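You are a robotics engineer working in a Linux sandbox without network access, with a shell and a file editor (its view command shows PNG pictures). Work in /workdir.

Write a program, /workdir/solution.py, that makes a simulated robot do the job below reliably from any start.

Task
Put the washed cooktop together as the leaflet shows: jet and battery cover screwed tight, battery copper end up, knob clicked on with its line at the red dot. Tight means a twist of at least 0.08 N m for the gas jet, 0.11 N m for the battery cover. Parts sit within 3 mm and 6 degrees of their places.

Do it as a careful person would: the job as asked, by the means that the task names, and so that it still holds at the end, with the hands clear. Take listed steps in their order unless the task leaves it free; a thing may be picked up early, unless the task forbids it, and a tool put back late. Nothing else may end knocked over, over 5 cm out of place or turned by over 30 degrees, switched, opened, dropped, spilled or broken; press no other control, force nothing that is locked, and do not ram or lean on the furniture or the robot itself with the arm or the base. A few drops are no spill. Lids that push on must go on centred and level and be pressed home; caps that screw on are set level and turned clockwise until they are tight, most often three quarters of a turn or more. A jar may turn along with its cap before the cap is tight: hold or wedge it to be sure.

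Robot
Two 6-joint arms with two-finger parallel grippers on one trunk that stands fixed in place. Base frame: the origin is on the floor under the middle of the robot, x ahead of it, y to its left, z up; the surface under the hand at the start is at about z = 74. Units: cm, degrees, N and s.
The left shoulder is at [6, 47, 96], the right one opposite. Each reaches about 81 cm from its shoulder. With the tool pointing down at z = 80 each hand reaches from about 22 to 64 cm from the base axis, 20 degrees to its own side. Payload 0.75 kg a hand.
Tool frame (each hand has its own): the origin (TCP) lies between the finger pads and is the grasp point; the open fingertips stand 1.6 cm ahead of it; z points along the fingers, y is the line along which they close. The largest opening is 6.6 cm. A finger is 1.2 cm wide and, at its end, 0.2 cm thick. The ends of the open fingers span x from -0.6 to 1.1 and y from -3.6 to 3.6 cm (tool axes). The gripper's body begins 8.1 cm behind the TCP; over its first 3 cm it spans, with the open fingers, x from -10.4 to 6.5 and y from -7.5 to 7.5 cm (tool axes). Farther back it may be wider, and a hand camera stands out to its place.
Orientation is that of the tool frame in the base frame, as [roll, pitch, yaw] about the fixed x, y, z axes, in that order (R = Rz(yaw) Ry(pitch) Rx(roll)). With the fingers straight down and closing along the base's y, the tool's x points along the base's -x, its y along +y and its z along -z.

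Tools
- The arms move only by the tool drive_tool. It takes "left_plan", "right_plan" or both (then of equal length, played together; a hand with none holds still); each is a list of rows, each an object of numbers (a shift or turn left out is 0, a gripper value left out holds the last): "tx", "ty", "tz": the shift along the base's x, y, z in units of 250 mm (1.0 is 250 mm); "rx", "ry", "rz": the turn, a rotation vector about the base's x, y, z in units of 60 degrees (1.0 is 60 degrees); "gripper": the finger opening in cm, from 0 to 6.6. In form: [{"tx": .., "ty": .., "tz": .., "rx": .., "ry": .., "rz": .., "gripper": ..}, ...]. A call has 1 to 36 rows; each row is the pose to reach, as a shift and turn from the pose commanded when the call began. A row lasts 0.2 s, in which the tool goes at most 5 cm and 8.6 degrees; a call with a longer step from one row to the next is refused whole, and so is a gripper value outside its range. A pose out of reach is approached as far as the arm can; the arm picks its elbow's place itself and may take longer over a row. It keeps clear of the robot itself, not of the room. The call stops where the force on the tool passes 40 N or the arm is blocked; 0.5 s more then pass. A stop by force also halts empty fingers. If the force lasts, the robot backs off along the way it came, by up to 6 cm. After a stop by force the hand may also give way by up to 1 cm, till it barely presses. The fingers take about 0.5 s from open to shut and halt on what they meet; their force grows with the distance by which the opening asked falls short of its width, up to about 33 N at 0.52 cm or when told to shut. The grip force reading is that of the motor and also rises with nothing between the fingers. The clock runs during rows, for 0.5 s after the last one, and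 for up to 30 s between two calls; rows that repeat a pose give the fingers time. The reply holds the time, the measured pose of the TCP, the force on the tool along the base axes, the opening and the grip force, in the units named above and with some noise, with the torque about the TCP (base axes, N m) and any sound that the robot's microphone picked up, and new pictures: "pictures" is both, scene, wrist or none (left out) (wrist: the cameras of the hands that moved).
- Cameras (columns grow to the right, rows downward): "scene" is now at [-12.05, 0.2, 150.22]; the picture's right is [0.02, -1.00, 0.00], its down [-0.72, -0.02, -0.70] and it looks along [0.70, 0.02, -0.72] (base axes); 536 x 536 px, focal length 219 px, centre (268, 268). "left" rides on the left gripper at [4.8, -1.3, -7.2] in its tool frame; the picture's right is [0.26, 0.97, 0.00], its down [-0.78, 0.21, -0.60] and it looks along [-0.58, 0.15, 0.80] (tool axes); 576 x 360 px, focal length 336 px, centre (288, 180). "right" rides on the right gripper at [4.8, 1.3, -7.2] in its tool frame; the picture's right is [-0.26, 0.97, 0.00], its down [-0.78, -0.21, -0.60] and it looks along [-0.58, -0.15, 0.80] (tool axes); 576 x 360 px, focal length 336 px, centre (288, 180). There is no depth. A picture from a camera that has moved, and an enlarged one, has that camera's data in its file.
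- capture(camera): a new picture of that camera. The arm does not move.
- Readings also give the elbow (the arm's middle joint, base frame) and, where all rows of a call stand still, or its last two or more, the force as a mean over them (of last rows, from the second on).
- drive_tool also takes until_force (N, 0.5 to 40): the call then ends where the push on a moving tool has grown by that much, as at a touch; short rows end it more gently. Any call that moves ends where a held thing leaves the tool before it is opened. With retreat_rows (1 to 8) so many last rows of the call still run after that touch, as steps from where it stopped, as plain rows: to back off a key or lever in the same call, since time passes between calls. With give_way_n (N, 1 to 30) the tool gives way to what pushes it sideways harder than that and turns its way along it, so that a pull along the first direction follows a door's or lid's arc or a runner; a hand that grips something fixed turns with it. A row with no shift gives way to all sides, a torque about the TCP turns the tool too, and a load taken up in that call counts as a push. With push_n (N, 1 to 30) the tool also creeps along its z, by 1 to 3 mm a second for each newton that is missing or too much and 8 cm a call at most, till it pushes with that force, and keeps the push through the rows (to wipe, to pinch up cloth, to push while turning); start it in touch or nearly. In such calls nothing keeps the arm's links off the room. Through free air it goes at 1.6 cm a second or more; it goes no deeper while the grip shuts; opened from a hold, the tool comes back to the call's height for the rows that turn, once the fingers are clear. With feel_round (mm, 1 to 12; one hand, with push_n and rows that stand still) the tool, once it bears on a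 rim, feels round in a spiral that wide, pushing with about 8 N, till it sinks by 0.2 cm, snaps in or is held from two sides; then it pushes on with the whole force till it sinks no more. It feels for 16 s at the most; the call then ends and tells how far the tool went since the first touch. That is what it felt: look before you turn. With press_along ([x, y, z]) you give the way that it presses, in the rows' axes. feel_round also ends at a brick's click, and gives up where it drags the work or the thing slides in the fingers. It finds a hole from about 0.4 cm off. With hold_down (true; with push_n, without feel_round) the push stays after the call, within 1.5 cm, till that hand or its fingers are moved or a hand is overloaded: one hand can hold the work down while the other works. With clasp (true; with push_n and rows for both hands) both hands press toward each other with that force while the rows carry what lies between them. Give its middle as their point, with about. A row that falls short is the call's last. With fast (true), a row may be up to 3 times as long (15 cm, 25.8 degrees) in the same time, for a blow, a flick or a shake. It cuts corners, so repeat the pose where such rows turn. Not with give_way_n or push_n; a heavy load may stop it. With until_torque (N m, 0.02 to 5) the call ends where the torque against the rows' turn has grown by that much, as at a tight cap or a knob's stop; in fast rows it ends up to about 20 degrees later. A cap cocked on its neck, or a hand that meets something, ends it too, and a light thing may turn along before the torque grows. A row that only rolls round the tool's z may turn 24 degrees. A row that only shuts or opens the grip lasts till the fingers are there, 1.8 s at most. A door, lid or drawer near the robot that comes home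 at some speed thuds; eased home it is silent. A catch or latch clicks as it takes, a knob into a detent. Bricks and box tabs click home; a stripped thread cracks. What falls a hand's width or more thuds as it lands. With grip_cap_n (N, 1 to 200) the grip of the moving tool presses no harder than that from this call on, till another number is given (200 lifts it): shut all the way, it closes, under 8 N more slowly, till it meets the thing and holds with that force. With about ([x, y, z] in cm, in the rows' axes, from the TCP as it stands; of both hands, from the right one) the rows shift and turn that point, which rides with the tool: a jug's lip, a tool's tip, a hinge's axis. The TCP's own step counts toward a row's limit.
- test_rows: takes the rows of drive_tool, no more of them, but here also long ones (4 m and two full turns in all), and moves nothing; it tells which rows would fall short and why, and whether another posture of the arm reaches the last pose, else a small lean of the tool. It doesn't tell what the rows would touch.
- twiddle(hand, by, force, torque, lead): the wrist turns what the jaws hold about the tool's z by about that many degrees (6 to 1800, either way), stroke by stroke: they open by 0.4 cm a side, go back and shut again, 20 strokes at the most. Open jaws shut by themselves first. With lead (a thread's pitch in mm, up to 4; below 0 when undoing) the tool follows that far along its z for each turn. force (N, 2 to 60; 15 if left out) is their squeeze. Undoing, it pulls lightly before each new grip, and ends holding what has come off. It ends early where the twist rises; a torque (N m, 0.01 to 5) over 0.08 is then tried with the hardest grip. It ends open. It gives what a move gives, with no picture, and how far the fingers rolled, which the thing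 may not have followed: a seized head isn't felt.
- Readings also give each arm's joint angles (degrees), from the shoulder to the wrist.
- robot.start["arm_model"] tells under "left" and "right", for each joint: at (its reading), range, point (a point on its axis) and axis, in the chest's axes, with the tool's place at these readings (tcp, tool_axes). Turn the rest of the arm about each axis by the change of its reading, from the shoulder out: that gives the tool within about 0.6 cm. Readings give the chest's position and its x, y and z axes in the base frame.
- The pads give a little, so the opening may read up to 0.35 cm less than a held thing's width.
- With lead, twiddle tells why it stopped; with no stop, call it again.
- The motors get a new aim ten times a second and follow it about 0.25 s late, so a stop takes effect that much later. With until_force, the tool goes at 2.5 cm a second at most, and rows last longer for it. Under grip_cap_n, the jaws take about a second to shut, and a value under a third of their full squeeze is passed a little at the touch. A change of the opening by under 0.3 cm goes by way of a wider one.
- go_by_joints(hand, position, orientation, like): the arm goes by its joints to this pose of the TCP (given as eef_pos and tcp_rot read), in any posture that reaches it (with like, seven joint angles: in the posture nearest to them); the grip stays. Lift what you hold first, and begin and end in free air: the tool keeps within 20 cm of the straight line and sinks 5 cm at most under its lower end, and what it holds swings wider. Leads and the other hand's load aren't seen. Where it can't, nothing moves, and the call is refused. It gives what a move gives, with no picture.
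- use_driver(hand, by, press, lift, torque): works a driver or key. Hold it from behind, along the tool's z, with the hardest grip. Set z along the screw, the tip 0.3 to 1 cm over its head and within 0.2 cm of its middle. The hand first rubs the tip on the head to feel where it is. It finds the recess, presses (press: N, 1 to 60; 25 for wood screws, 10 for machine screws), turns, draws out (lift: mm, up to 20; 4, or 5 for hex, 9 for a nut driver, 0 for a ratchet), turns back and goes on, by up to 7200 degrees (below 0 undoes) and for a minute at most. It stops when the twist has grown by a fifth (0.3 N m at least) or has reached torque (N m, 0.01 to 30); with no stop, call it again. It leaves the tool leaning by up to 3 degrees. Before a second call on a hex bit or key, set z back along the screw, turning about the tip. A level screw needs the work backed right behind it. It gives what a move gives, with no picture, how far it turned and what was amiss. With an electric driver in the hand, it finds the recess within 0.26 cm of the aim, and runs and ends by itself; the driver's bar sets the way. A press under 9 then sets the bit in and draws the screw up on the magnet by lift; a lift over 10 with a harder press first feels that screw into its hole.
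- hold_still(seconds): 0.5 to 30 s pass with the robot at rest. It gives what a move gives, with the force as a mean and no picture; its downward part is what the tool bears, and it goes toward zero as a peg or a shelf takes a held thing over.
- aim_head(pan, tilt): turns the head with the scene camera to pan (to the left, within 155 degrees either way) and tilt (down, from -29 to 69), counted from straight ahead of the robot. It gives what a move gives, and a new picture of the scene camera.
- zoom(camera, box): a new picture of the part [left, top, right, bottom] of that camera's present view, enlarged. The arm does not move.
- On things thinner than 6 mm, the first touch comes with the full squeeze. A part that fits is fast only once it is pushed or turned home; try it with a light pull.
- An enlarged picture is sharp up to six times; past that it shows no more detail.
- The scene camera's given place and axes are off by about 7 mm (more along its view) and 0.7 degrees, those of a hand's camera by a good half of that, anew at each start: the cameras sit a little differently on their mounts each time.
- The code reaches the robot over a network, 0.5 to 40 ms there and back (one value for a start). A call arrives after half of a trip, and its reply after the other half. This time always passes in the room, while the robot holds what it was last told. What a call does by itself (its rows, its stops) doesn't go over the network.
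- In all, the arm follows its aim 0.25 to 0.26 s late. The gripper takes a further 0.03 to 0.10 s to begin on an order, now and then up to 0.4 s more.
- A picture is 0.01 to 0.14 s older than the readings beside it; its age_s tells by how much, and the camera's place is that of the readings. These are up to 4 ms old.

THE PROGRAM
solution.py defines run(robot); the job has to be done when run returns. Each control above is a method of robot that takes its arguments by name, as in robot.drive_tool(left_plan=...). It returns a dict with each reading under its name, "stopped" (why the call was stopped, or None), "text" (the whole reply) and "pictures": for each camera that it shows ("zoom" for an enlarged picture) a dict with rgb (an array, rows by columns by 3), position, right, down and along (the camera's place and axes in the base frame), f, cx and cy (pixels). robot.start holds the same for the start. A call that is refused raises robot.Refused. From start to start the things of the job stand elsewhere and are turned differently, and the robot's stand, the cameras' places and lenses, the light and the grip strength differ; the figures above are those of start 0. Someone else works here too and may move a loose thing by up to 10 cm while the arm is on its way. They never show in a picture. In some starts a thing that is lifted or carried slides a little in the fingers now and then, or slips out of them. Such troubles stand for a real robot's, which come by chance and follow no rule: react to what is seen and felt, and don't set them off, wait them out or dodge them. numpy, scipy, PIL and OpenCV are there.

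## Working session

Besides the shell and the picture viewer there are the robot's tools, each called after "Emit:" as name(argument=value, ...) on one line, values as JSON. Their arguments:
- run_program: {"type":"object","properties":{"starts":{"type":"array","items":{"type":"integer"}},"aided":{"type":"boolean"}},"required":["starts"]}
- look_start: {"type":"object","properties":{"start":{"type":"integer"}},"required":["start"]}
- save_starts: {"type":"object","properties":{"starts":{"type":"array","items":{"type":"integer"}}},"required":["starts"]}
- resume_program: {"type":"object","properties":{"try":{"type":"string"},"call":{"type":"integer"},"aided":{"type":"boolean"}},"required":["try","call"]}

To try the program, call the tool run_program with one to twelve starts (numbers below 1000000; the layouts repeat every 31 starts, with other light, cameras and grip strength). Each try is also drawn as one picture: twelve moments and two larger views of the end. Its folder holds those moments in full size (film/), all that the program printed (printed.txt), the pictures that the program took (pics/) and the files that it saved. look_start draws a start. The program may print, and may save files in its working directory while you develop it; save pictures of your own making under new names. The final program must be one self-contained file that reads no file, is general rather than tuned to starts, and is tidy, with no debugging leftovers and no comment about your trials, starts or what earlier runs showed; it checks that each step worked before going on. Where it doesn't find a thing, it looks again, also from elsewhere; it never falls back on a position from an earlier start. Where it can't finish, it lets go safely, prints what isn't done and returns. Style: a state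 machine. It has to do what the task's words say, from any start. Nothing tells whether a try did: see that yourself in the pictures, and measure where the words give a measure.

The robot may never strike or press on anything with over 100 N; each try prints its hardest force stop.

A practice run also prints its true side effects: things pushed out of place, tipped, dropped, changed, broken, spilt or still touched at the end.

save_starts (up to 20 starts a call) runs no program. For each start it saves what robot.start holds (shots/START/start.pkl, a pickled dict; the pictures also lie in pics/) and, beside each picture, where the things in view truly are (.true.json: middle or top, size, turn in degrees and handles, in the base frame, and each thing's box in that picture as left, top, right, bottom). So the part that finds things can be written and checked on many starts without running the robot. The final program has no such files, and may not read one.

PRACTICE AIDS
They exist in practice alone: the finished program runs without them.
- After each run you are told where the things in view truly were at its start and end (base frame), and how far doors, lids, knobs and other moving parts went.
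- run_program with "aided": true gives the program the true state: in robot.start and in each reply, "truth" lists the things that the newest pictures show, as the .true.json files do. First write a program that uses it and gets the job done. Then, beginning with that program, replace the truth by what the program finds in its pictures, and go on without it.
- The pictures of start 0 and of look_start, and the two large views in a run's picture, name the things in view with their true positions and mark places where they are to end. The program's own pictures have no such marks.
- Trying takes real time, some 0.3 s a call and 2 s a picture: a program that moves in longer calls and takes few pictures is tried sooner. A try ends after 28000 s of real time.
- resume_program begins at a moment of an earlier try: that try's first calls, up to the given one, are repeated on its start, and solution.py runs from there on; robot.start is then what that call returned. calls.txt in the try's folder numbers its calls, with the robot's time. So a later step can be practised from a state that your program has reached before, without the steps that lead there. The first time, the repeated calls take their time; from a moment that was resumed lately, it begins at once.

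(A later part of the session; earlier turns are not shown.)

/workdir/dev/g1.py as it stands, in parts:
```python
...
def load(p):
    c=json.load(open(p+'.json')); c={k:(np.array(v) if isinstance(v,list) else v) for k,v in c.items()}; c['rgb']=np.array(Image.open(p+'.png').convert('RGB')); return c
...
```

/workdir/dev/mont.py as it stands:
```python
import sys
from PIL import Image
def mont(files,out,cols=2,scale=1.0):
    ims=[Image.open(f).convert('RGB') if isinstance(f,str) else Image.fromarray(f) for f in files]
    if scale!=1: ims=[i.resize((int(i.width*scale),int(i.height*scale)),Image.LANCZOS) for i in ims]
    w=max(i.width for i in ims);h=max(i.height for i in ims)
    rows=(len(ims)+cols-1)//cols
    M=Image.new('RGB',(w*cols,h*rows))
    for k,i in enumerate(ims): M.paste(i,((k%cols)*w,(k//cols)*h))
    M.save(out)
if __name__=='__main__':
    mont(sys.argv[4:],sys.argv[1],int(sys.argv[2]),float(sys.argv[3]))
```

```bash
cd /workdir && cat tab.py && python3 tab.py | head -150
```

```text
import json,glob,pickle,collections
D=collections.defaultdict(list)
for s in range(34):
    try: d=json.load(open(f'shots/{s}/pics/000_scene.true.json'))
    except: continue
    for t in d['things']: D[t['name']].append((s,t))
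for n,l in D.items():
    print('==',n)
    for s,t in l:
        print(s,t['centre'],t['size'],t['yaw'],t['tilt'],t['foot_top_z'], 'vis' if 'box' in t else '', {k:v for k,v in t.items() if k not in('name','centre','size','yaw','tilt','foot_top_z','box')} or '')
== single-burner cooktop
0 [43.1, -1.6, 78.3] [25.0, 31.9, 8.6] -91.0 0 [74.0, 82.6] vis 
1 [52.3, -1.0, 78.3] [25.0, 31.9, 8.6] -89.0 0 [74.0, 82.6] vis 
2 [46.3, -1.2, 78.3] [25.0, 31.9, 8.6] -88.0 0 [74.0, 82.6] vis 
3 [52.7, -1.2, 78.3] [25.0, 31.9, 8.6] -88.0 0 [74.0, 82.6] vis 
4 [43.0, -1.5, 78.3] [25.0, 31.9, 8.6] -89.0 0 [74.0, 82.6] vis 
5 [52.8, -2.0, 78.3] [25.0, 31.9, 8.6] -90.0 0 [74.0, 82.6] vis 
6 [50.5, -1.7, 78.3] [25.0, 31.9, 8.6] -92.0 0 [74.0, 82.6] vis 
7 [50.1, -1.2, 78.3] [25.0, 31.9, 8.6] -90.0 0 [74.0, 82.6] vis 
8 [42.1, -1.5, 78.3] [25.0, 31.9, 8.6] -90.0 0 [74.0, 82.6] vis 
9 [47.5, -1.6, 78.3] [25.0, 31.9, 8.6] -89.0 0 [74.0, 82.6] vis 
10 [52.6, -1.0, 78.3] [25.0, 31.9, 8.6] -88.0 0 [74.0, 82.6] vis 
11 [45.5, -6.1, 78.3] [25.0, 31.9, 8.6] -91.0 0 [74.0, 82.6] vis 
12 [41.7, -2.0, 78.3] [25.0, 31.9, 8.6] -91.0 0 [74.0, 82.6] vis 
13 [49.2, -1.5, 78.3] [25.0, 31.9, 8.6] -91.0 0 [74.0, 82.6] vis 
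14 [42.1, -1.5, 78.3] [25.0, 31.9, 8.6] -90.0 0 [74.0, 82.6] vis 
15 [50.4, -1.9, 78.3] [25.0, 31.9, 8.6] -92.0 0 [74.0, 82.6] vis 
16 [52.1, -1.5, 78.3] [25.0, 31.9, 8.6] -90.0 0 [74.0, 82.6] vis 
17 [52.1, -1.5, 78.3] [25.0, 31.9, 8.6] -90.0 0 [74.0, 82.6] vis 
18 [42.8, -1.3, 78.3] [25.0, 31.9, 8.6] -91.0 0 [74.0, 82.6] vis 
19 [47.1, -1.5, 78.3] [25.0, 31.9, 8.6] -90.0 0 [74.0, 82.6] vis 
20 [44.5, -6.2, 78.3] [25.0, 31.9, 8.6] -92.0 0 [74.0, 82.6] vis 
21 [42.1, -1.5, 78.3] [25.0, 31.9, 8.6] -90.0 0 [74.0, 82.6] vis 
22 [45.6, -1.3, 78.3] [25.0, 31.9, 8.6] -89.0 0 [74.0, 82.6] vis 
23 [47.1, -1.5, 78.3] [25.0, 31.9, 8.6] -90.0 0 [74.0, 82.6] vis 
24 [42.1, -1.5, 78.3] [25.0, 31.9, 8.6] -90.0 0 [74.0, 82.6] vis 
25 [45.5, -1.0, 78.3] [25.0, 31.9, 8.6] -89.0 0 [74.0, 82.6] vis 
26 [51.7, -2.0, 78.3] [25.0, 31.9, 8.6] -88.0 0 [74.0, 82.6] vis 
27 [50.5, -1.3, 78.3] [25.0, 31.9, 8.6] -92.0 0 [74.0, 82.6] vis 
28 [52.1, -1.5, 78.3] [25.0, 31.9, 8.6] -90.0 0 [74.0, 82.6] vis 
29 [48.1, -1.5, 78.3] [25.0, 31.9, 8.6] -90.0 0 [74.0, 82.6] vis 
30 [51.7, -2.1, 78.3] [25.0, 31.9, 8.6] -89.0 0 [74.0, 82.6] vis 
31 [43.1, -1.6, 78.3] [25.0, 31.9, 8.6] -91.0 0 [74.0, 82.6] vis 
32 [52.3, -1.0, 78.3] [25.0, 31.9, 8.6] -89.0 0 [74.0, 82.6] vis 
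33 [46.3, -1.2, 78.3] [25.0, 31.9, 8.6] -88.0 0 [74.0, 82.6] vis 
== drip guard
0 [45.6, 34.5, 75.2] [14.4, 14.4, 1.7] -90.0 0 [74.4, 76.1] vis 
1 [58.6, 37.3, 75.2] [14.4, 14.4, 1.7] -84.0 0 [74.4, 76.1] vis 
2 [54.1, 32.4, 75.2] [14.4, 14.4, 1.7] -172.0 0 [74.4, 76.1] vis 
3 [55.1, 35.9, 75.2] [14.4, 14.4, 1.7] -32.0 0 [74.4, 76.1] vis 
4 [50.6, 34.5, 75.2] [14.4, 14.4, 1.7] -90.0 0 [74.4, 76.1] vis 
5 [55.0, 34.9, 75.2] [14.4, 14.4, 1.7] -92.0 0 [74.4, 76.1] vis 
6 [54.4, 36.7, 75.2] [14.4, 14.4, 1.7] -166.0 0 [74.4, 76.1] vis 
7 [55.6, 34.5, 75.2] [14.4, 14.4, 1.7] -90.0 0 [74.4, 76.1] vis 
8 [45.3, 36.8, 75.2] [14.4, 14.4, 1.7] -90.0 0 [74.4, 76.1] vis 
9 [50.6, 34.5, 75.2] [14.4, 14.4, 1.7] -90.0 0 [74.4, 76.1] vis 
10 [55.4, 40.6, 75.2] [14.4, 14.4, 1.7] 84.0 0 [74.4, 76.1] vis 
11 [56.0, 33.2, 75.2] [14.4, 14.4, 1.7] -15.0 0 [74.4, 76.1] vis 
12 [47.2, 35.3, 75.2] [14.4, 14.4, 1.7] -84.0 0 [74.4, 76.1] vis 
13 [47.7, 35.2, 75.2] [14.4, 14.4, 1.7] -11.0 0 [74.4, 76.1] vis 
14 [44.8, 35.0, 75.2] [14.4, 14.4, 1.7] -89.0 0 [74.4, 76.1] vis 
15 [56.2, 37.1, 75.2] [14.4, 14.4, 1.7] -49.0 0 [74.4, 76.1] vis 
16 [48.8, 35.1, 75.2] [14.4, 14.4, 1.7] 90.0 0 [74.4, 76.1] vis 
17 [56.9, 32.2, 75.2] [14.4, 14.4, 1.7] 163.0 0 [74.4, 76.1] vis 
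18 [45.6, 34.5, 75.2] [14.4, 14.4, 1.7] -90.0 0 [74.4, 76.1] vis 
19 [52.1, 40.5, 75.2] [14.4, 14.4, 1.7] 45.0 0 [74.4, 76.1] vis 
20 [50.6, 29.5, 75.2] [14.4, 14.4, 1.7] -90.0 0 [74.4, 76.1] vis 
21 [51.1, 36.9, 75.2] [14.4, 14.4, 1.7] -162.0 0 [74.4, 76.1] vis 
22 [50.6, 34.5, 75.2] [14.4, 14.4, 1.7] -90.0 0 [74.4, 76.1] vis 
23 [50.6, 34.5, 75.2] [14.4, 14.4, 1.7] -90.0 0 [74.4, 76.1] vis 
24 [44.4, 34.4, 75.2] [14.4, 14.4, 1.7] 4.0 0 [74.4, 76.1] vis 
25 [52.2, 40.6, 75.2] [14.4, 14.4, 1.7] 99.0 0 [74.4, 76.1] vis 
26 [61.7, 35.4, 75.2] [14.4, 14.4, 1.7] -17.0 0 [74.4, 76.1] vis 
27 [58.0, 37.3, 75.2] [14.4, 14.4, 1.7] -74.0 0 [74.4, 76.1] vis 
28 [61.1, 36.9, 75.2] [14.4, 14.4, 1.7] -45.0 0 [74.4, 76.1] vis 
29 [56.9, 37.2, 75.2] [14.4, 14.4, 1.7] -16.0 0 [74.4, 76.1] vis 
30 [55.6, 34.5, 75.2] [14.4, 14.4, 1.7] -90.0 0 [74.4, 76.1] vis 
31 [45.6, 34.5, 75.2] [14.4, 14.4, 1.7] -90.0 0 [74.4, 76.1] vis 
32 [58.6, 37.3, 75.2] [14.4, 14.4, 1.7] -84.0 0 [74.4, 76.1] vis 
33 [54.1, 32.4, 75.2] [14.4, 14.4, 1.7] -172.0 0 [74.4, 76.1] vis 
== burner cup
0 [30.0, 16.5, 76.3] [5.8, 5.8, 3.8] 104.0 0 [74.4, 78.2] vis 
1 [41.0, 25.2, 76.3] [5.8, 5.8, 3.8] 179.0 0 [74.4, 78.2] vis 
2 [56.0, 50.2, 75.9] [5.8, 5.8, 3.8] 50.0 0 [74.0, 77.8]  
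3 [34.9, 50.7, 75.9] [5.8, 5.8, 3.8] -103.0 0 [74.0, 77.8] vis 
4 [33.0, 20.2, 76.3] [5.8, 5.8, 3.8] 28.0 0 [74.4, 78.2] vis 
5 [40.9, 18.3, 76.3] [5.8, 5.8, 3.8] 92.0 0 [74.4, 78.2] vis 
6 [42.0, 21.4, 76.3] [5.8, 5.8, 3.8] 73.0 0 [74.4, 78.2] vis 
7 [49.4, 21.9, 76.3] [5.8, 5.8, 3.8] -120.0 0 [74.4, 78.2] vis 
8 [42.5, 18.5, 76.3] [5.8, 5.8, 3.8] 87.0 0 [74.4, 78.2] vis 
9 [55.4, 20.3, 76.3] [5.8, 5.8, 3.8] 47.0 0 [74.4, 78.2] vis 
10 [39.9, 27.8, 76.3] [5.8, 5.8, 3.8] 173.0 0 [74.4, 78.2] vis 
11 [40.0, 37.3, 76.3] [5.8, 5.8, 3.8] 121.0 0 [74.4, 78.2] vis 
12 [30.7, 21.1, 76.3] [5.8, 5.8, 3.8] -165.0 0 [74.4, 78.2] vis 
13 [32.8, 22.7, 76.3] [5.8, 5.8, 3.8] 87.0 0 [74.4, 78.2] vis 
14 [29.1, 18.9, 76.3] [5.8, 5.8, 3.8] -162.0 0 [74.4, 78.2] vis 
15 [40.8, 23.0, 76.3] [5.8, 5.8, 3.8] -93.0 0 [74.4, 78.2] vis 
16 [44.6, 22.4, 76.3] [5.8, 5.8, 3.8] 5.0 0 [74.4, 78.2] vis 
17 [36.5, 20.3, 76.3] [5.8, 5.8, 3.8] -169.0 0 [74.4, 78.2] vis 
18 [33.8, 17.5, 76.3] [5.8, 5.8, 3.8] 104.0 0 [74.4, 78.2] vis 
19 [36.3, 21.7, 76.3] [5.8, 5.8, 3.8] 22.0 0 [74.4, 78.2] vis 
20 [34.8, 17.5, 76.3] [5.8, 5.8, 3.8] -171.0 0 [74.4, 78.2] vis 
21 [38.7, 22.2, 76.3] [5.8, 5.8, 3.8] -77.0 0 [74.4, 78.2] vis 
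22 [37.7, 19.8, 76.3] [5.8, 5.8, 3.8] 0.0 0 [74.4, 78.2] vis 
23 [35.8, 16.4, 76.3] [5.8, 5.8, 3.8] 145.0 0 [74.4, 78.2] vis 
24 [32.5, 46.8, 75.9] [5.8, 5.8, 3.8] 6.0 0 [74.0, 77.8] vis 
25 [35.1, 19.8, 76.3] [5.8, 5.8, 3.8] 136.0 0 [74.4, 78.2] vis 
26 [51.7, 17.2, 76.3] [5.8, 5.8, 3.8] 56.0 0 [74.4, 78.2] vis 
27 [38.8, 19.2, 76.3] [5.8, 5.8, 3.8] 147.0 0 [74.4, 78.2] vis 
28 [42.3, 23.5, 76.3] [5.8, 5.8, 3.8] -134.0 0 [74.4, 78.2] vis 
29 [48.0, 18.8, 76.3] [5.8, 5.8, 3.8] -163.0 0 [74.4, 78.2] vis 
30 [42.5, 38.9, 76.3] [5.8, 5.8, 3.8] -177.0 0 [74.4, 78.2] vis 
31 [30.0, 16.5, 76.3] [5.8, 5.8, 3.8] 104.0 0 [74.4, 78.2] vis 
32 [41.0, 25.2, 76.3] [5.8, 5.8, 3.8] 179.0 0 [74.4, 78.2] vis 
== flame ring
0 [40.2, 21.4, 75.1] [5.8, 5.8, 1.4] 156.0 0 [74.4, 75.8] vis 
1 [50.0, 21.5, 75.1] [5.8, 5.8, 1.4] -123.0 0 [74.4, 75.8] vis 
2 [41.9, 18.7, 75.1] [5.8, 5.8, 1.4] 46.0 0 [74.4, 75.8] vis 
3 [39.2, 28.5, 75.1] [5.8, 5.8, 1.4] 59.0 0 [74.4, 75.8] vis 
4 [37.1, 40.1, 75.1] [5.8, 5.8, 1.4] 176.0 0 [74.4, 75.8] vis 
5 [51.1, 21.2, 75.1] [5.8, 5.8, 1.4] 142.0 0 [74.4, 75.8] vis 
6 [56.7, 22.6, 75.1] [5.8, 5.8, 1.4] 87.0 0 [74.4, 75.8] vis 
7 [58.2, 21.6, 75.1] [5.8, 5.8, 1.4] 14.0 0 [74.4, 75.8] vis 
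8 [50.4, 20.9, 75.1] [5.8, 5.8, 1.4] -90.0 0 [74.4, 75.8] vis 
9 [32.3, 51.1, 74.7] [5.8, 5.8, 1.4] 82.0 0 [74.0, 75.4] vis 
10 [61.3, 27.1, 75.1] [5.8, 5.8, 1.4] 30.0 0 [74.4, 75.8] vis 
11 [49.6, 16.7, 75.1] [5.8, 5.8, 1.4] 157.0 0 [74.4, 75.8] vis 
12 [43.2, 22.8, 75.1] [5.8, 5.8, 1.4] -94.0 0 [74.4, 75.8] vis 
13 [33.9, 38.6, 75.1] [5.8, 5.8, 1.4] -74.0 0 [74.4, 75.8] vis 
14 [45.4, 18.8, 75.1] [5.8, 5.8, 1.4] -169.0 0 [74.4, 75.8] vis 
15 [55.5, 17.3, 75.1] [5.8, 5.8, 1.4] -126.0 0 [74.4, 75.8] vis 
16 [61.8, 23.8, 75.1] [5.8, 5.8, 1.4] -72.0 0 [74.4, 75.8] vis 
17 [55.0, 16.8, 75.1] [5.8, 5.8, 1.4] 48.0 0 [74.4, 75.8] vis 
18 [48.8, 21.1, 75.1] [5.8, 5.8, 1.4] 77.0 0 [74.4, 75.8] vis 
19 [58.0, 23.4, 75.1] [5.8, 5.8, 1.4] -108.0 0 [74.4, 75.8] vis 
20 [45.1, 17.1, 75.1] [5.8, 5.8, 1.4] 169.0 0 [74.4, 75.8] vis 
21 [54.1, 19.9, 75.1] [5.8, 5.8, 1.4] 81.0 0 [74.4, 75.8] vis 
22 [48.9, 21.2, 75.1] [5.8, 5.8, 1.4] -1.0 0 [74.4, 75.8] vis 
23 [56.6, 19.2, 75.1] [5.8, 5.8, 1.4] -148.0 0 [74.4, 75.8] vis 
24 [46.5, 18.8, 75.1] [5.8, 5.8, 1.4] 168.0 0 [74.4, 75.8] vis 
25 [50.7, 24.4, 75.1] [5.8, 5.8, 1.4] -62.0 0 [74.4, 75.8] vis 
26 [61.6, 19.9, 75.1] [5.8, 5.8, 1.4] -92.0 0 [74.4, 75.8] vis 
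27 [48.2, 20.4, 75.1] [5.8, 5.8, 1.4] 31.0 0 [74.4, 75.8] vis 
28 [54.2, 18.7, 75.1] [5.8, 5.8, 1.4] 144.0 0 [74.4, 75.8] vis 
29 [58.1, 22.8, 75.1] [5.8, 5.8, 1.4] 147.0 0 [74.4, 75.8] vis 
30 [56.4, 22.2, 75.1] [5.8, 5.8, 1.4] -97.0 0 [74.4, 75.8] vis 
31 [40.2, 21.4, 75.1] [5.8, 5.8, 1.4] 156.0 0 [74.4, 75.8] vis 
32 [50.0, 21.5, 75.1] [5.8, 5.8, 1.4] -123.0 0 [74.4, 75.8] vis 
33 [41.9, 18.7, 75.1] [5.8, 5.8, 1.4] 46.0 0 [74.4, 75.8] vis 
== burner crown
0 [27.9, 26.6, 75.9] [3.4, 3.4, 3.0] -22.0 0 [74.4, 77.4] vis 
1 [36.4, 37.8, 75.9] [3.4, 3.4, 3.0] 87.0 0 [74.4, 77.4] vis 
2 [50.8, 19.1, 75.9] [3.4, 3.4, 3.0] 40.0 0 [74.4, 77.4] vis 
3 [48.3, 16.4, 75.9] [3.4, 3.4, 3.0] 98.0 0 [74.4, 77.4] vis 
4 [42.9, 20.5, 75.9] [3.4, 3.4, 3.0] -87.0 0 [74.4, 77.4] vis 
5 [42.8, 34.0, 75.9] [3.4, 3.4, 3.0] -20.0 0 [74.4, 77.4] vis 
6 [38.2, 33.9, 75.9] [3.4, 3.4, 3.0] 159.0 0 [74.4, 77.4] vis 
7 [43.8, 34.3, 75.9] [3.4, 3.4, 3.0] 44.0 0 [74.4, 77.4] vis 
8 [29.2, 27.3, 75.9] [3.4, 3.4, 3.0] -109.0 0 [74.4, 77.4] vis 
9 [33.0, 20.8, 75.9] [3.4, 3.4, 3.0] 81.0 0 [74.4, 77.4] vis Traceback (most recent call last):
  File "/workdir/tab.py", line 10, in <module>
    print(s,t['centre'],t['size'],t['yaw'],t['tilt'],t['foot_top_z'], 'vis' if 'box' in t else '', {k:v for k,v in t.items() if k not in('name','centre','size','yaw','tilt','foot_top_z','box')} or '')
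    ~~~~~^^^^^^^^^^^^^^^^^^^^^^^^^^^^^^^^^^^^^^^^^^^^^^^^^^^^^^^^^^^^^^^^^^^^^^^^^^^^^^^^^^^^^^^^^^^^^^^^^^^^^^^^^^^^^^^^^^^^^^^^^^^^^^^^^^^^^^^^^^^^^^^^^^^^^^^^^^^^^^^^^^^^^^^^^^^^^^^^^^^^^^^^^^^^^^^
BrokenPipeError: [Errno 32] Broken pipe
```

```bash
cd /workdir && python3 dev/mont.py /tmp/a.png 3 1 runs/004_start0/pics/002_zoom.png runs/004_start0/pics/003_zoom.png runs/004_start0/pics/004_zoom.png runs/004_start0/pics/005_zoom.png runs/005_start0/pics/004_zoom.png runs/005_start0/pics/006_zoom.png; python3 - <<'E'
import json,collections
for s in range(31):
    d=json.load(open(f'shots/{s}/pics/000_scene.true.json'))
    o=[]
    for t in d['things']:
        n=t['name']
        if n in('gas jet','burner cap','igniter battery','gas knob','battery cover'):
            o.append('%s(%.0f,%.0f,%.1f,%d,%d)'%(n.split()[1][:4],*t['centre'],t['yaw'],t['tilt']))
        elif 'tray' in n: o.append('tray(%.1f,%.1f,%d)'%(*t['centre'][:2],t['yaw']))
        elif 'leaflet' in n or 'card' in n: o.append('%s %s %s %s'%(n,t['centre'],t['size'],t['yaw']))
    print(s,*o)
print(collections.Counter(t['name'] for s in range(31) for t in json.load(open(f'shots/{s}/pics/000_scene.true.json'))['things']))
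E
```

```text
0 cap(48,-25,75.4,-48,25) batt(40,-44,76.9,-166,0) jet(45,-44,75.4,144,0) cove(49,48,75.3,-178,0) knob(48,-33,75.8,-31,0) tray(39.6,-32.0,-90)
1 cap(52,-18,75.4,104,26) jet(46,-52,75.0,171,0) cove(43,44,75.7,33,0) knob(78,-34,75.4,-44,0) tray(49.6,-32.0,-90)
2 cap(56,-30,75.3,66,0) batt(47,-46,76.9,73,0) jet(41,-51,75.0,89,0) cove(34,20,75.7,-143,0) knob(54,-38,75.8,-172,0) tray(44.0,-32.3,-90)
3 cap(73,-32,74.9,104,0) batt(61,-52,76.5,58,0) jet(63,-44,75.4,59,0) cove(38,20,75.7,34,0) knob(60,-37,75.8,53,0) tray(49.6,-32.0,-90)
4 cap(54,-45,75.4,129,25) batt(46,-37,76.9,-51,0) jet(71,-38,75.0,167,0) cove(39,48,75.3,137,0) knob(52,-32,75.8,-82,0) tray(44.6,29.0,-90)
5 cap(70,-29,74.9,-57,0) batt(38,-50,76.5,-60,0) jet(56,-54,75.0,117,0) cove(36,41,75.7,-9,0) knob(58,-34,75.8,154,0) tray(49.6,-32.0,-90)
6 cap(54,-35,75.3,-107,0) batt(48,-44,76.9,-76,0) jet(59,-41,75.4,-17,0) cove(34,49,75.3,-88,0) knob(65,-36,75.8,-55,0) tray(52.6,-32.4,-89)
7 cap(70,-46,74.9,40,0) batt(51,-37,76.9,-147,0) jet(56,-45,75.4,41,0) cove(36,26,75.7,-20,0) knob(57,-32,75.8,109,0) tray(49.6,-32.0,-90)
8 cap(52,-19,75.3,-77,0) batt(39,-45,76.9,-136,0) jet(57,-52,75.0,-15,0) cove(34,38,75.7,-135,0) knob(44,-34,75.8,-116,0) tray(39.6,-32.0,-90)
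9 cap(66,-39,74.9,-24,0) batt(45,-35,76.9,-108,0) jet(62,-50,75.0,-170,0) cove(40,39,75.7,134,0) knob(50,-31,75.8,7,0) tray(44.6,-32.0,-90)
10 cap(52,-34,75.3,174,0) batt(48,-43,76.9,-122,0) jet(50,-52,75.0,-153,0) cove(37,38,75.7,111,0) knob(62,-32,75.8,-118,0) tray(51.2,33.6,-82)
11 cap(62,-23,75.8,46,0) jet(52,-49,75.4,29,0) cove(33,30,75.7,170,0) knob(61,-40,75.8,-19,0) tray(47.9,-38.5,-85) tray(46.7,27.6,-99)
12 cap(39,-51,74.9,38,0) batt(44,-41,76.9,-126,0) cove(36,32,75.7,-163,0) knob(47,-31,75.8,-112,0) tray(39.6,-32.0,-90)
13 cap(59,-35,75.4,55,25) batt(50,-45,76.9,27,0) jet(74,-40,75.0,-22,0) cove(41,48,75.3,103,0) knob(52,-37,75.8,39,0) tray(44.6,-32.0,-90)
14 cap(63,-47,74.9,-87,0) batt(42,-44,76.9,113,0) jet(44,-36,75.4,33,0) cove(36,21,75.7,111,0) knob(52,-33,75.8,-66,0) tray(39.6,-32.0,-90)
15 cap(64,-22,75.4,-98,26) batt(56,-39,76.9,-89,0) jet(69,-40,75.0,-131,0) cove(40,48,75.3,161,0) knob(63,-35,75.8,-32,0) tray(49.6,-32.0,-90)
16 cap(63,-26,75.3,88,5) batt(49,-42,76.9,85,0) cove(35,47,75.3,86,0) knob(56,-32,75.8,-29,0) tray(49.6,-32.0,-90) tray(49.6,29.0,-90)
17 cap(68,-19,74.9,127,0) batt(46,-44,76.9,28,0) jet(59,-39,75.4,134,0) cove(43,36,75.7,114,0) knob(56,-34,75.8,6,0) tray(49.6,-32.0,-90)
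18 cap(46,-44,75.3,47,0) batt(42,-34,76.9,-145,0) jet(50,-37,75.4,-141,0) cove(34,36,75.7,25,0) knob(60,-28,75.4,-141,0) tray(38.0,-32.4,-92)
19 cap(56,-54,74.9,-127,0) batt(45,-36,76.9,47,0) jet(70,-44,75.0,-3,0) cove(36,31,75.7,132,0) knob(58,-32,75.8,-72,0) tray(44.6,-32.0,-90)
20 cap(73,-39,74.9,173,0) batt(56,-58,76.5,-165,0) jet(50,-46,75.4,36,0) cove(39,30,75.7,-122,0) knob(54,-35,75.8,39,0) tray(44.6,-37.0,-90)
21 cap(49,-51,74.9,88,0) batt(39,-45,76.9,30,0) jet(69,-41,75.0,134,0) cove(30,33,75.7,126,0) knob(53,-37,75.8,-38,0) tray(39.6,-32.0,-90)
22 cap(46,-32,75.3,-178,0) batt(43,-44,76.9,-36,0) jet(66,-41,75.0,-74,0) cove(44,49,75.3,-24,0) knob(56,-31,75.8,15,0) tray(43.5,-31.6,-91)
23 cap(33,-46,75.4,2,25) batt(50,-43,76.9,5,0) cove(39,30,75.7,-150,0) knob(56,-30,75.8,59,0) tray(44.6,-32.0,-90) tray(44.6,29.0,-90)
24 cap(66,-29,74.9,-5,0) batt(38,-36,76.9,-49,0) jet(46,-52,75.0,-105,0) cove(29,37,75.7,60,0) knob(46,-30,75.8,-139,0) tray(39.6,-32.0,-90)
25 cap(51,-42,75.3,55,0) batt(45,-38,76.9,149,0) cove(40,39,75.7,-156,0) knob(70,-31,75.4,130,0) tray(44.6,-32.0,-90) tray(46.7,31.8,-84)
26 cap(61,-29,75.3,5,0) batt(52,-43,76.9,-73,0) jet(71,-44,75.0,180,0) cove(37,48,75.3,116,0) knob(70,-39,75.4,51,0) tray(49.6,-32.0,-90)
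27 cap(67,-19,75.0,76,27) batt(52,-46,76.9,139,0) jet(56,-44,75.4,95,0) cove(43,42,75.7,-125,0) knob(55,-26,75.8,-97,0) tray(49.6,-32.0,-90)
28 cap(69,-29,74.9,56,0) batt(50,-44,76.9,156,0) jet(54,-40,75.4,167,0) cove(47,44,75.7,6,0) knob(61,-30,75.8,-179,0) tray(49.6,-32.0,-90)
29 cap(41,-47,75.3,-84,0) batt(52,-46,76.9,-102,0) jet(56,-45,75.4,-39,0) cove(42,49,75.3,73,0) knob(70,-33,75.4,116,0) tray(48.7,-33.7,-87)
30 cap(70,-28,75.3,80,36) batt(52,-42,76.9,-102,0) jet(60,-41,75.4,44,0) cove(36,28,75.7,-61,0) knob(59,-32,75.8,100,0) tray(49.6,29.0,-90)
Counter({'pan support finger': 155, 'cream parts tray': 35, 'single-burner cooktop': 31, 'drip guard': 31, 'burner cup': 31, 'flame ring': 31, 'burner crown': 31, 'burner cap': 31, 'battery cover': 31, 'gas knob': 31, 'igniter battery': 29, 'gas jet': 27})
```

View /tmp/a.png

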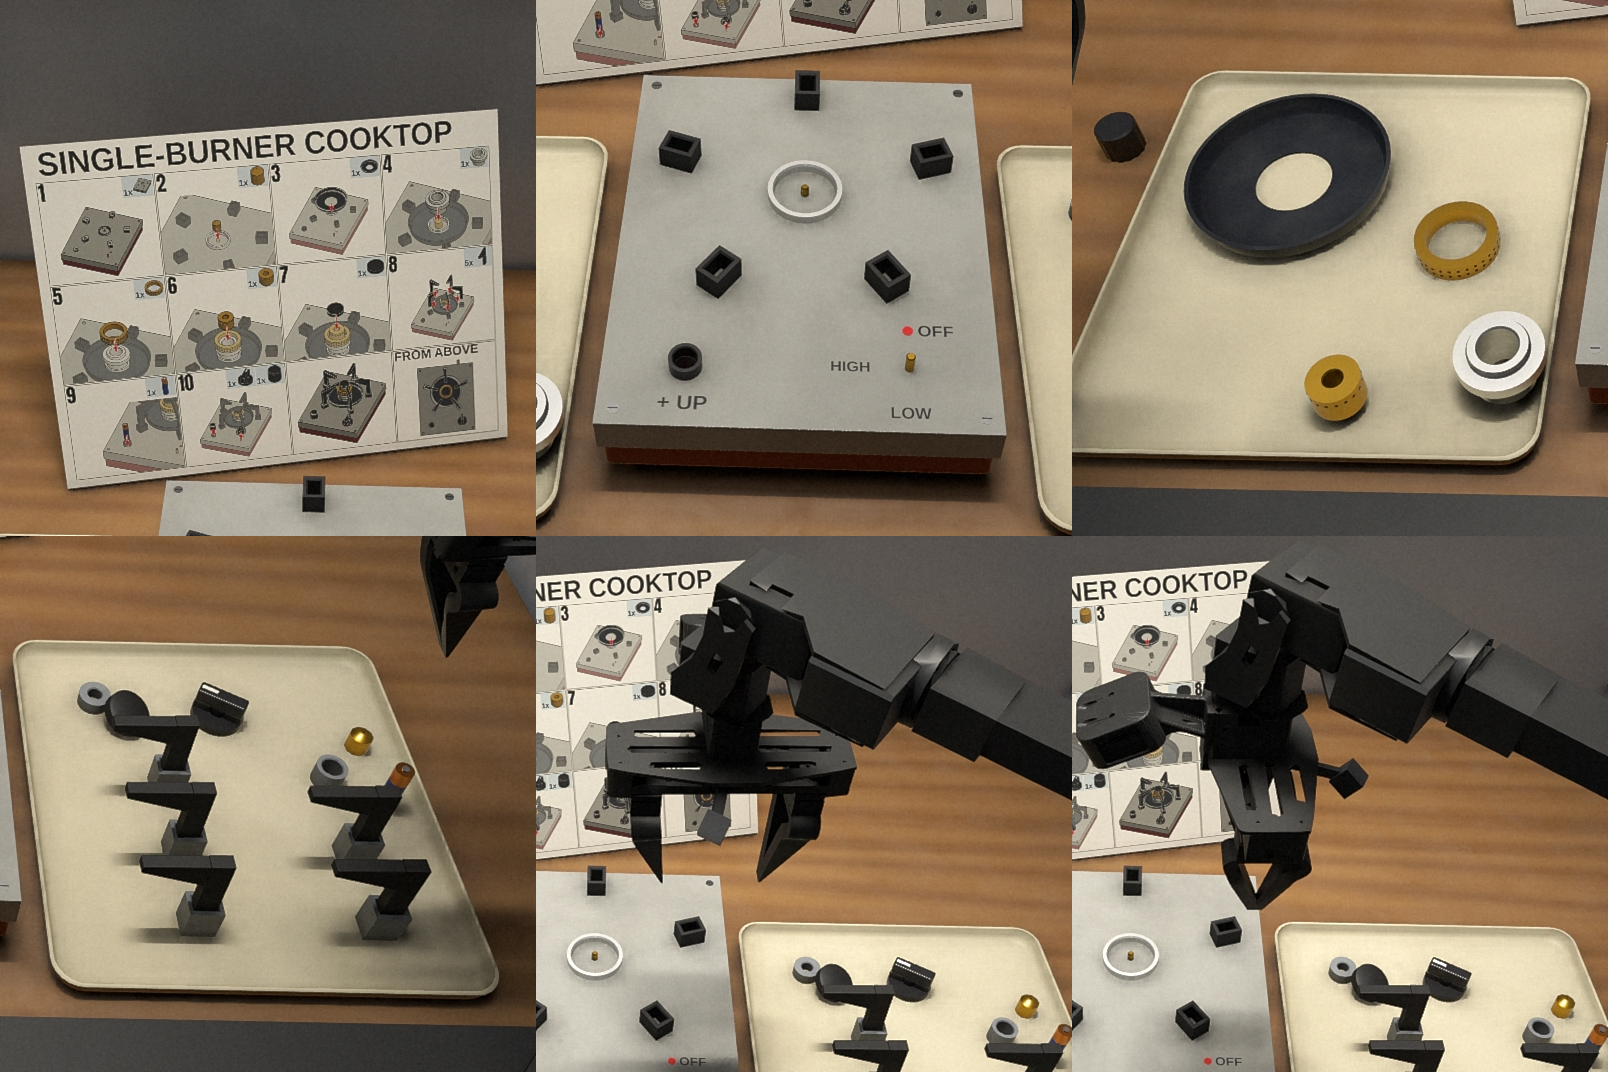

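```bash
cd /workdir && cat dev/e2.py | head -40; python3 - <<'E'
import pickle,sys,numpy as np,cv2
sys.path.insert(0,'dev')
from mont import mont
V=pickle.load(open('dev/closeups.pkl','rb')); print(list(V))
ks=[k for k in V if k.startswith(('cap','knob','jet','cover','bat')) and not k.endswith('_w')][:9]
mont([(255*(V[k][0]['rgb']/255.)**.6).astype(np.uint8) for k in ks],'/tmp/a.png',3,1); print(ks)
import json
print([ (s,t) for s in range(34) for n in('left','right') for t in json.load(open(f'shots/{s}/pics/000_{n}.true.json'))['things'] if 'leaf' in t['name'] or 'card' in t['name'] or 'sheet' in t['name']][:10])
E
```

```text
def run(robot):
    from PIL import Image
    m=Mover(robot)
    def shot(h,name,P,az,lean,dist,rad,drop=10):
        p,R=look_pose(h,P,az,lean,dist,drop)
        p0,_=m.pose(h)
        if p0[2]<90: m.move(h,[p0[0],p0[1],90])
        m.move(h,[p[0],p[1],max(p[2],90)],R)
        r=go2(m,h,p,R)
        r=zoom_at(m,h,P,rad); z=r['pictures']['zoom']
        Image.fromarray(z['rgb'][::-1,::-1]).save(name+'.png'); print(name,p.round(1),z['rgb'].shape,z['f'])
    m.move('left',[35,30,100],toolR(0,0))
    shot('right','knob',[48.3,-33.1,75.8],0,-10,24,3.5,5)
    shot('right','knob2',[48.3,-33.1,75.8],60,10,24,3.5,12)
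    shot('right','cap',[47.6,-25.3,75.4],60,0,24,3.5)
    shot('right','jet',[45.4,-43.9,75.4],0,10,22,2.5,12)
    shot('right','bat',[39.6,-44.3,76.9],-30,10,22,4.5,12)
    shot('right','sup',[29.1,-25.1,78.6],0,15,22,6,8)
    shot('right','sup2',[41.1,-25.2,78.6],70,0,22,6,8)
    shot('right','stem',[35.6,-8.5,81],45,0,16,2.2)
    shot('right','stem2',[35.6,-8.5,81],0,-20,16,2.2)
    shot('right','stud',[47.5,-1.6,81],45,10,18,3.6,15)
    shot('right','sock',[40,-7,82],30,-15,17,2.5,15)
    m.move('right',[40,-10,95],toolR(30,20))
    r=go2(m,'right',[46,-6,95],toolR(20,35))
    for i,y in enumerate([-10,0,10]):
      for j,z in enumerate([79,90]):
        r=zoom_at(m,'right',[66+(z-79)*.3,y,z],7)
        Image.fromarray(r['pictures']['zoom']['rgb'][::-1,::-1]).save(f'leaf{i}{j}.png')
    m.move('right',[35,-30,100],toolR(0,0))
    shot('left','well',[34,5.8,81],-45,0,16,2.5)
    shot('left','well2',[34,5.8,81],-45,-20,18,2.5,15)
    shot('left','cup',[30,16.5,76.3],-60,0,20,4)
    shot('left','cup2',[30,16.5,76.3],-80,35,20,4,10)
    shot('left','crown',[27.9,26.6,75.9],-60,0,18,3)
    shot('left','crown2',[27.9,26.6,75.9],-90,35,19,3,10)
    shot('left','ring',[40.2,21.4,75.1],-30,0,18,4)
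    shot('left','ring2',[40.2,21.4,75.1],-50,35,20,4,10)
    shot('left','guard',[45.6,34.5,75.2],0,0,24,8)
    shot('left','guard2',[45.6,34.5,75.2],0,35,24,8)
['knob', 'knob_w', 'knob2', 'knob2_w', 'cap', 'cap_w', 'jet', 'jet_w', 'bat', 'bat_w', 'sup', 'sup_w', 'sup2', 'sup2_w', 'stem', 'stem_w', 'stem2', 'stem2_w', 'stud', 'stud_w', 'sock', 'sock_w', 'l', 'l_w', 'well', 'well_w', 'well2', 'well2_w', 'cup', 'cup_w', 'cup2', 'cup2_w', 'crown', 'crown_w', 'crown2', 'crown2_w', 'ring', 'ring_w', 'ring2', 'ring2_w', 'guard', 'guard_w', 'guard2', 'guard2_w', 'cover', 'cover_w']
['knob', 'knob2', 'cap', 'jet', 'bat', 'cover']
[]
```

View /tmp/a.png

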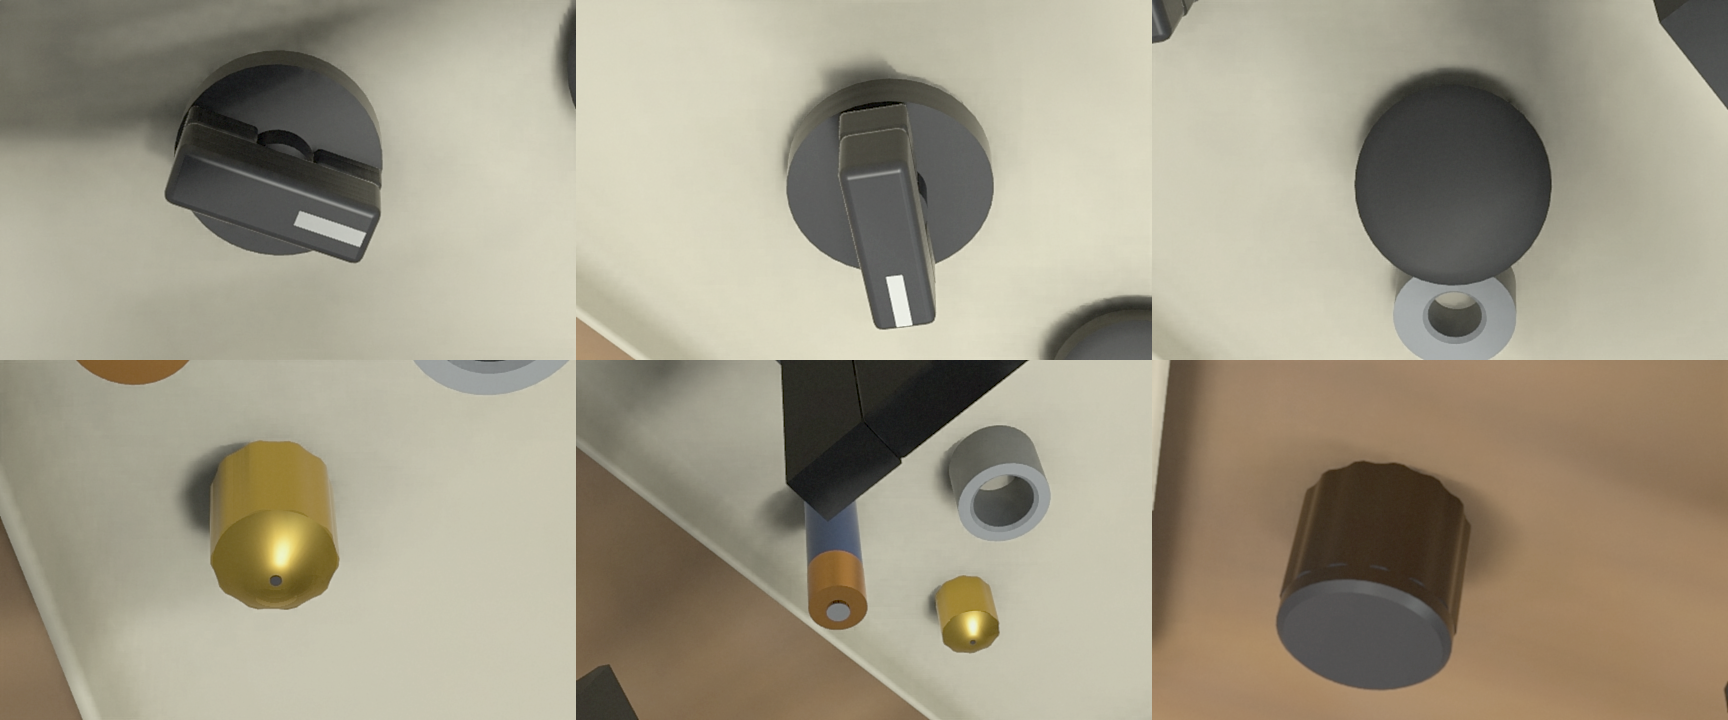

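```bash
cd /workdir && ls runs/010_start16 runs/009_start16 && cat dev/s1.py dev/e4.py && python3 - <<'E'
import pickle,numpy as np
np.set_printoptions(precision=2,suppress=True,linewidth=200)
st,log=pickle.load(open('runs/007_start16/log.pkl','rb'))
for nm,k,r in log[3:5]: print(nm,{a:(b if a!='right_plan' else len(b)) for a,b in k.items()}); print(r['text']); print({a:b for a,b in r.items() if a not in('text','pictures','truth')})
E
```

```text
runs/009_start16:
calls.txt
data.pkl
film
film.png
pics
printed.txt
solution.py

runs/010_start16:
calls.txt
film
film.png
pics
printed.txt
solution.py
from g4 import *
def ikn(am,T,q):
    for _ in range(20):
        F,ax,pt=fk(am,q,True); e=np.r_[T[:3,3]-F[:3,3],logr(T[:3,:3]@F[:3,:3].T)]
        J=np.vstack([np.cross(ax,F[:3,3]-pt).T,ax.T]); q=q+np.degrees(np.linalg.solve(J,e))
    return q
if __name__=='__main__':
    st,log=pickle.load(open('runs/007_start16/log.pkl','rb')); h='right'; am=st['arm_model'][h]
    C=T_(rpy(st[h+'_tcp_rot']),st[h+'_eef_pos']); qp=np.array(st[h+'_joint angles'])[IDX]; print(C[:3,3],st[h+'_tcp_rot']); t=0
    for nm,k,r in log[:34]:
        if h+'_plan' not in k: continue
        w=k[h+'_plan'][-1]; C=T_(rv(np.radians(60*np.array([w['rx'],w['ry'],w['rz']])))@C[:3,:3],C[:3,3]+25*np.array([w['tx'],w['ty'],w['tz']]))
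        q=np.array(r[h+'_joint angles'])[IDX]; qc=ikn(am,C,q)
        print(len(k[h+'_plan']),round(r['time']-t,1),np.array(r[h+'_eef_pos'])-C[:3,3],'lag',qc-q,'dq',q-qp); qp=q; t=r['time']
IDX=[0,1,3,4,5,6]
def T_(R=None,p=(0,0,0)):
    T=np.eye(4)
    if R is not None: T[:3,:3]=R
    T[:3,3]=p; return T
def fk(am,q):
    T=np.eye(4); ax=[];pt=[]
    for i,j in enumerate(IDX):
        a=np.array(am['axis'][j]);a/=np.linalg.norm(a);p=np.array(am['point'][j])+[0,0,96]
        ax.append(T[:3,:3]@a);pt.append(T[:3,:3]@p+T[:3,3])
        R=rv(a*np.radians(q[i]-am['at'][j])); T=T@T_(R,p-R@p)
    U,_,Vt=np.linalg.svd(np.array(am['tool_axes']).T)
    return T@T_(U@Vt,np.array(am['tcp'])+[0,0,96]),np.array(ax),np.array(pt)
def ikn(am,T,q):
    for _ in range(20):
        F,ax,pt=fk(am,q); e=np.r_[T[:3,3]-F[:3,3],logr(T[:3,:3]@F[:3,:3].T)]
        J=np.vstack([np.cross(ax,F[:3,3]-pt).T,ax.T]); q=q+np.degrees(np.linalg.solve(J,e))
    return q
def run(robot):
    np.set_printoptions(precision=2,suppress=True,linewidth=200)
    m=Mover(robot); h='right'; am=robot.start['arm_model'][h]
    m.move('left',[35,30,100],toolR(0,0))
    R=toolR(43,35); P=[55,-1.5,90]
    m.move(h,[45,-10,95],R)
    r=m.call('go_by_joints',hand=h,position=P,orientation=list(Rot.from_matrix(R).as_euler('xyz',degrees=True)))
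    S={'C':T_(R,P)}; S['q']=ikn(am,S['C'],np.array(r[h+'_joint angles'])[IDX]); q0=S['q'].copy(); data=[]
    def rec(tag,r,pr=True):
        qm=ikn(am,T_(rpy(r[h+'_tcp_rot']),r[h+'_eef_pos']),S['q'])
        import pickle; pickle.dump(data,open('data.pkl','wb'))
        data.append((tag,r['time'],S['q']-q0,qm-q0,np.array(r[h+'_joint angles'])[IDX]-q0,np.array(r[h+'_eef_pos'])-P,r[h+'_force'],r[h+'_ft_torque']))
    def play(qs,tag):
        rows=[]
        for q in qs:
            T=fk(am,q)[0]; rows.append(dict(zip(('tx','ty','tz','rx','ry','rz'),map(float,np.r_[(T[:3,3]-S['C'][:3,3])/25,np.degrees(logr(T[:3,:3]@S['C'][:3,:3].T))/60]))))
        r=m.call('drive_tool',right_plan=rows); S['C']=T;S['q']=q; rec(tag,r)
    print(q0); rec('go',r)
    for s in(.5,1,2,4,8): rec('hold',m.call('hold_still',seconds=s))
    for j in range(6):
        e=np.eye(6)[j]
        for v in list(np.arange(1,7)*.4)+list(np.arange(5,-7,-1)*.4)+[-1.2,0]: play([q0+e*v],'j%d'%j)
        rec('hold',m.call('hold_still',seconds=3))
    for k in range(3):
        play([q0+np.random.uniform(-1.5,1.5,6)]*2,'away')
        play([q0+2.0*0.93**i*np.sin(i*np.pi/3)*np.array([.4,1,-1,1,1,1]) for i in range(34)]+[q0],'dither')
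    import pickle; pickle.dump(data,open('data.pkl','wb'))
drive_tool {'right_plan': 4, 'pictures': 'wrist'}
time: 7.3
left_eef_pos: [35.01, 29.87, 100.51]
left_tcp_rot: [-179.6, -0.3, 180.0]
left_force: [5.3, -2.8, 0.2]
left_mean force: [5.1, -2.7, -0.01]
left_ft_torque: [-0.1, -0.07, 0.02]
left_grip_width: 6.6
left_finger_force: 0.1
left_joint angles: [30.3, -3.2, 0.0, 104.3, 0.5, 78.9, 30.1]
left_elbow: [9.7, 44.81, 126.29]
right_eef_pos: [35.15, -2.44, 91.39]
right_tcp_rot: [-174.0, 15.6, -154.5]
right_force: [-1.8, -4.3, 1.2]
right_mean force: [-2.68, -4.99, -0.02]
right_ft_torque: [0.23, -0.09, 0.07]
right_grip_width: 6.6
right_finger_force: 0.0
right_joint angles: [62.1, 32.1, 0.0, 72.8, -15.4, 66.9, 42.4]
right_elbow: [15.8, -28.5, 118.18]
right joints allow a turn about the tool's z of: [130.0, -210.0]
chest position: [-0.02, -0.01, 96.02]
chest axes: [[1.0, 0.0, 0.0], [0.0, 1.0, 0.0], [0.0, 0.0, 1.0]]
head pan, tilt: [-0.7, 38.9]
{'stopped': None, 'time': 7.3, 'left_eef_pos': [35.01, 29.87, 100.51], 'left_tcp_rot': [-179.6, -0.3, 180.0], 'left_force': [5.3, -2.8, 0.2], 'left_mean force': [5.1, -2.7, -0.01], 'left_ft_torque': [-0.1, -0.07, 0.02], 'left_grip_width': 6.6, 'left_finger_force': 0.1, 'left_joint angles': [30.3, -3.2, 0.0, 104.3, 0.5, 78.9, 30.1], 'left_elbow': [9.7, 44.81, 126.29], 'right_eef_pos': [35.15, -2.44, 91.39], 'right_tcp_rot': [-174.0, 15.6, -154.5], 'right_force': [-1.8, -4.3, 1.2], 'right_mean force': [-2.68, -4.99, -0.02], 'right_ft_torque': [0.23, -0.09, 0.07], 'right_grip_width': 6.6, 'right_finger_force': 0.0, 'right_joint angles': [62.1, 32.1, 0.0, 72.8, -15.4, 66.9, 42.4], 'right_elbow': [15.8, -28.5, 118.18], "right joints allow a turn about the tool's z of": [130.0, -210.0], 'chest position': [-0.02, -0.01, 96.02], 'chest axes':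 [[1.0, 0.0, 0.0], [0.0, 1.0, 0.0], [0.0, 0.0, 1.0]], 'head pan, tilt': [-0.7, 38.9]}
drive_tool {'right_plan': 4}
time: 8.7
left_eef_pos: [35.0, 29.88, 100.51]
left_tcp_rot: [-179.6, -0.3, 180.0]
left_force: [5.1, -3.6, -0.7]
left_ft_torque: [-0.05, -0.04, -0.01]
left_grip_width: 6.6
left_finger_force: 0.1
left_joint angles: [30.3, -3.2, 0.0, 104.3, 0.5, 78.9, 30.1]
left_elbow: [9.7, 44.81, 126.29]
right_eef_pos: [39.33, -2.3, 89.44]
right_tcp_rot: [-174.8, 10.2, -171.4]
right_force: [-9.0, -13.2, -1.9]
right_ft_torque: [0.23, -0.26, 0.11]
right_grip_width: 6.6
right_finger_force: 0.1
right_joint angles: [57.2, 43.6, 0.0, 55.1, -11.2, 78.6, 51.0]
right_elbow: [19.5, -26.01, 113.59]
right joints allow a turn about the tool's z of: [120.0, -220.0]
chest position: [-0.02, -0.01, 96.02]
chest axes: [[1.0, 0.0, 0.0], [0.0, 1.0, 0.0], [0.0, 0.0, 1.0]]
head pan, tilt: [-0.7, 38.9]
{'stopped': None, 'time': 8.7, 'left_eef_pos': [35.0, 29.88, 100.51], 'left_tcp_rot': [-179.6, -0.3, 180.0], 'left_force': [5.1, -3.6, -0.7], 'left_ft_torque': [-0.05, -0.04, -0.01], 'left_grip_width': 6.6, 'left_finger_force': 0.1, 'left_joint angles': [30.3, -3.2, 0.0, 104.3, 0.5, 78.9, 30.1], 'left_elbow': [9.7, 44.81, 126.29], 'right_eef_pos': [39.33, -2.3, 89.44], 'right_tcp_rot': [-174.8, 10.2, -171.4], 'right_force': [-9.0, -13.2, -1.9], 'right_ft_torque': [0.23, -0.26, 0.11], 'right_grip_width': 6.6, 'right_finger_force': 0.1, 'right_joint angles': [57.2, 43.6, 0.0, 55.1, -11.2, 78.6, 51.0], 'right_elbow': [19.5, -26.01, 113.59], "right joints allow a turn about the tool's z of": [120.0, -220.0], 'chest position': [-0.02, -0.01, 96.02], 'chest axes': [[1.0, 0.0, 0.0], [0.0, 1.0, 0.0], [0.0, 0.0, 1.0]], 'head pan, tilt': [-0.7, 38.9]}
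```

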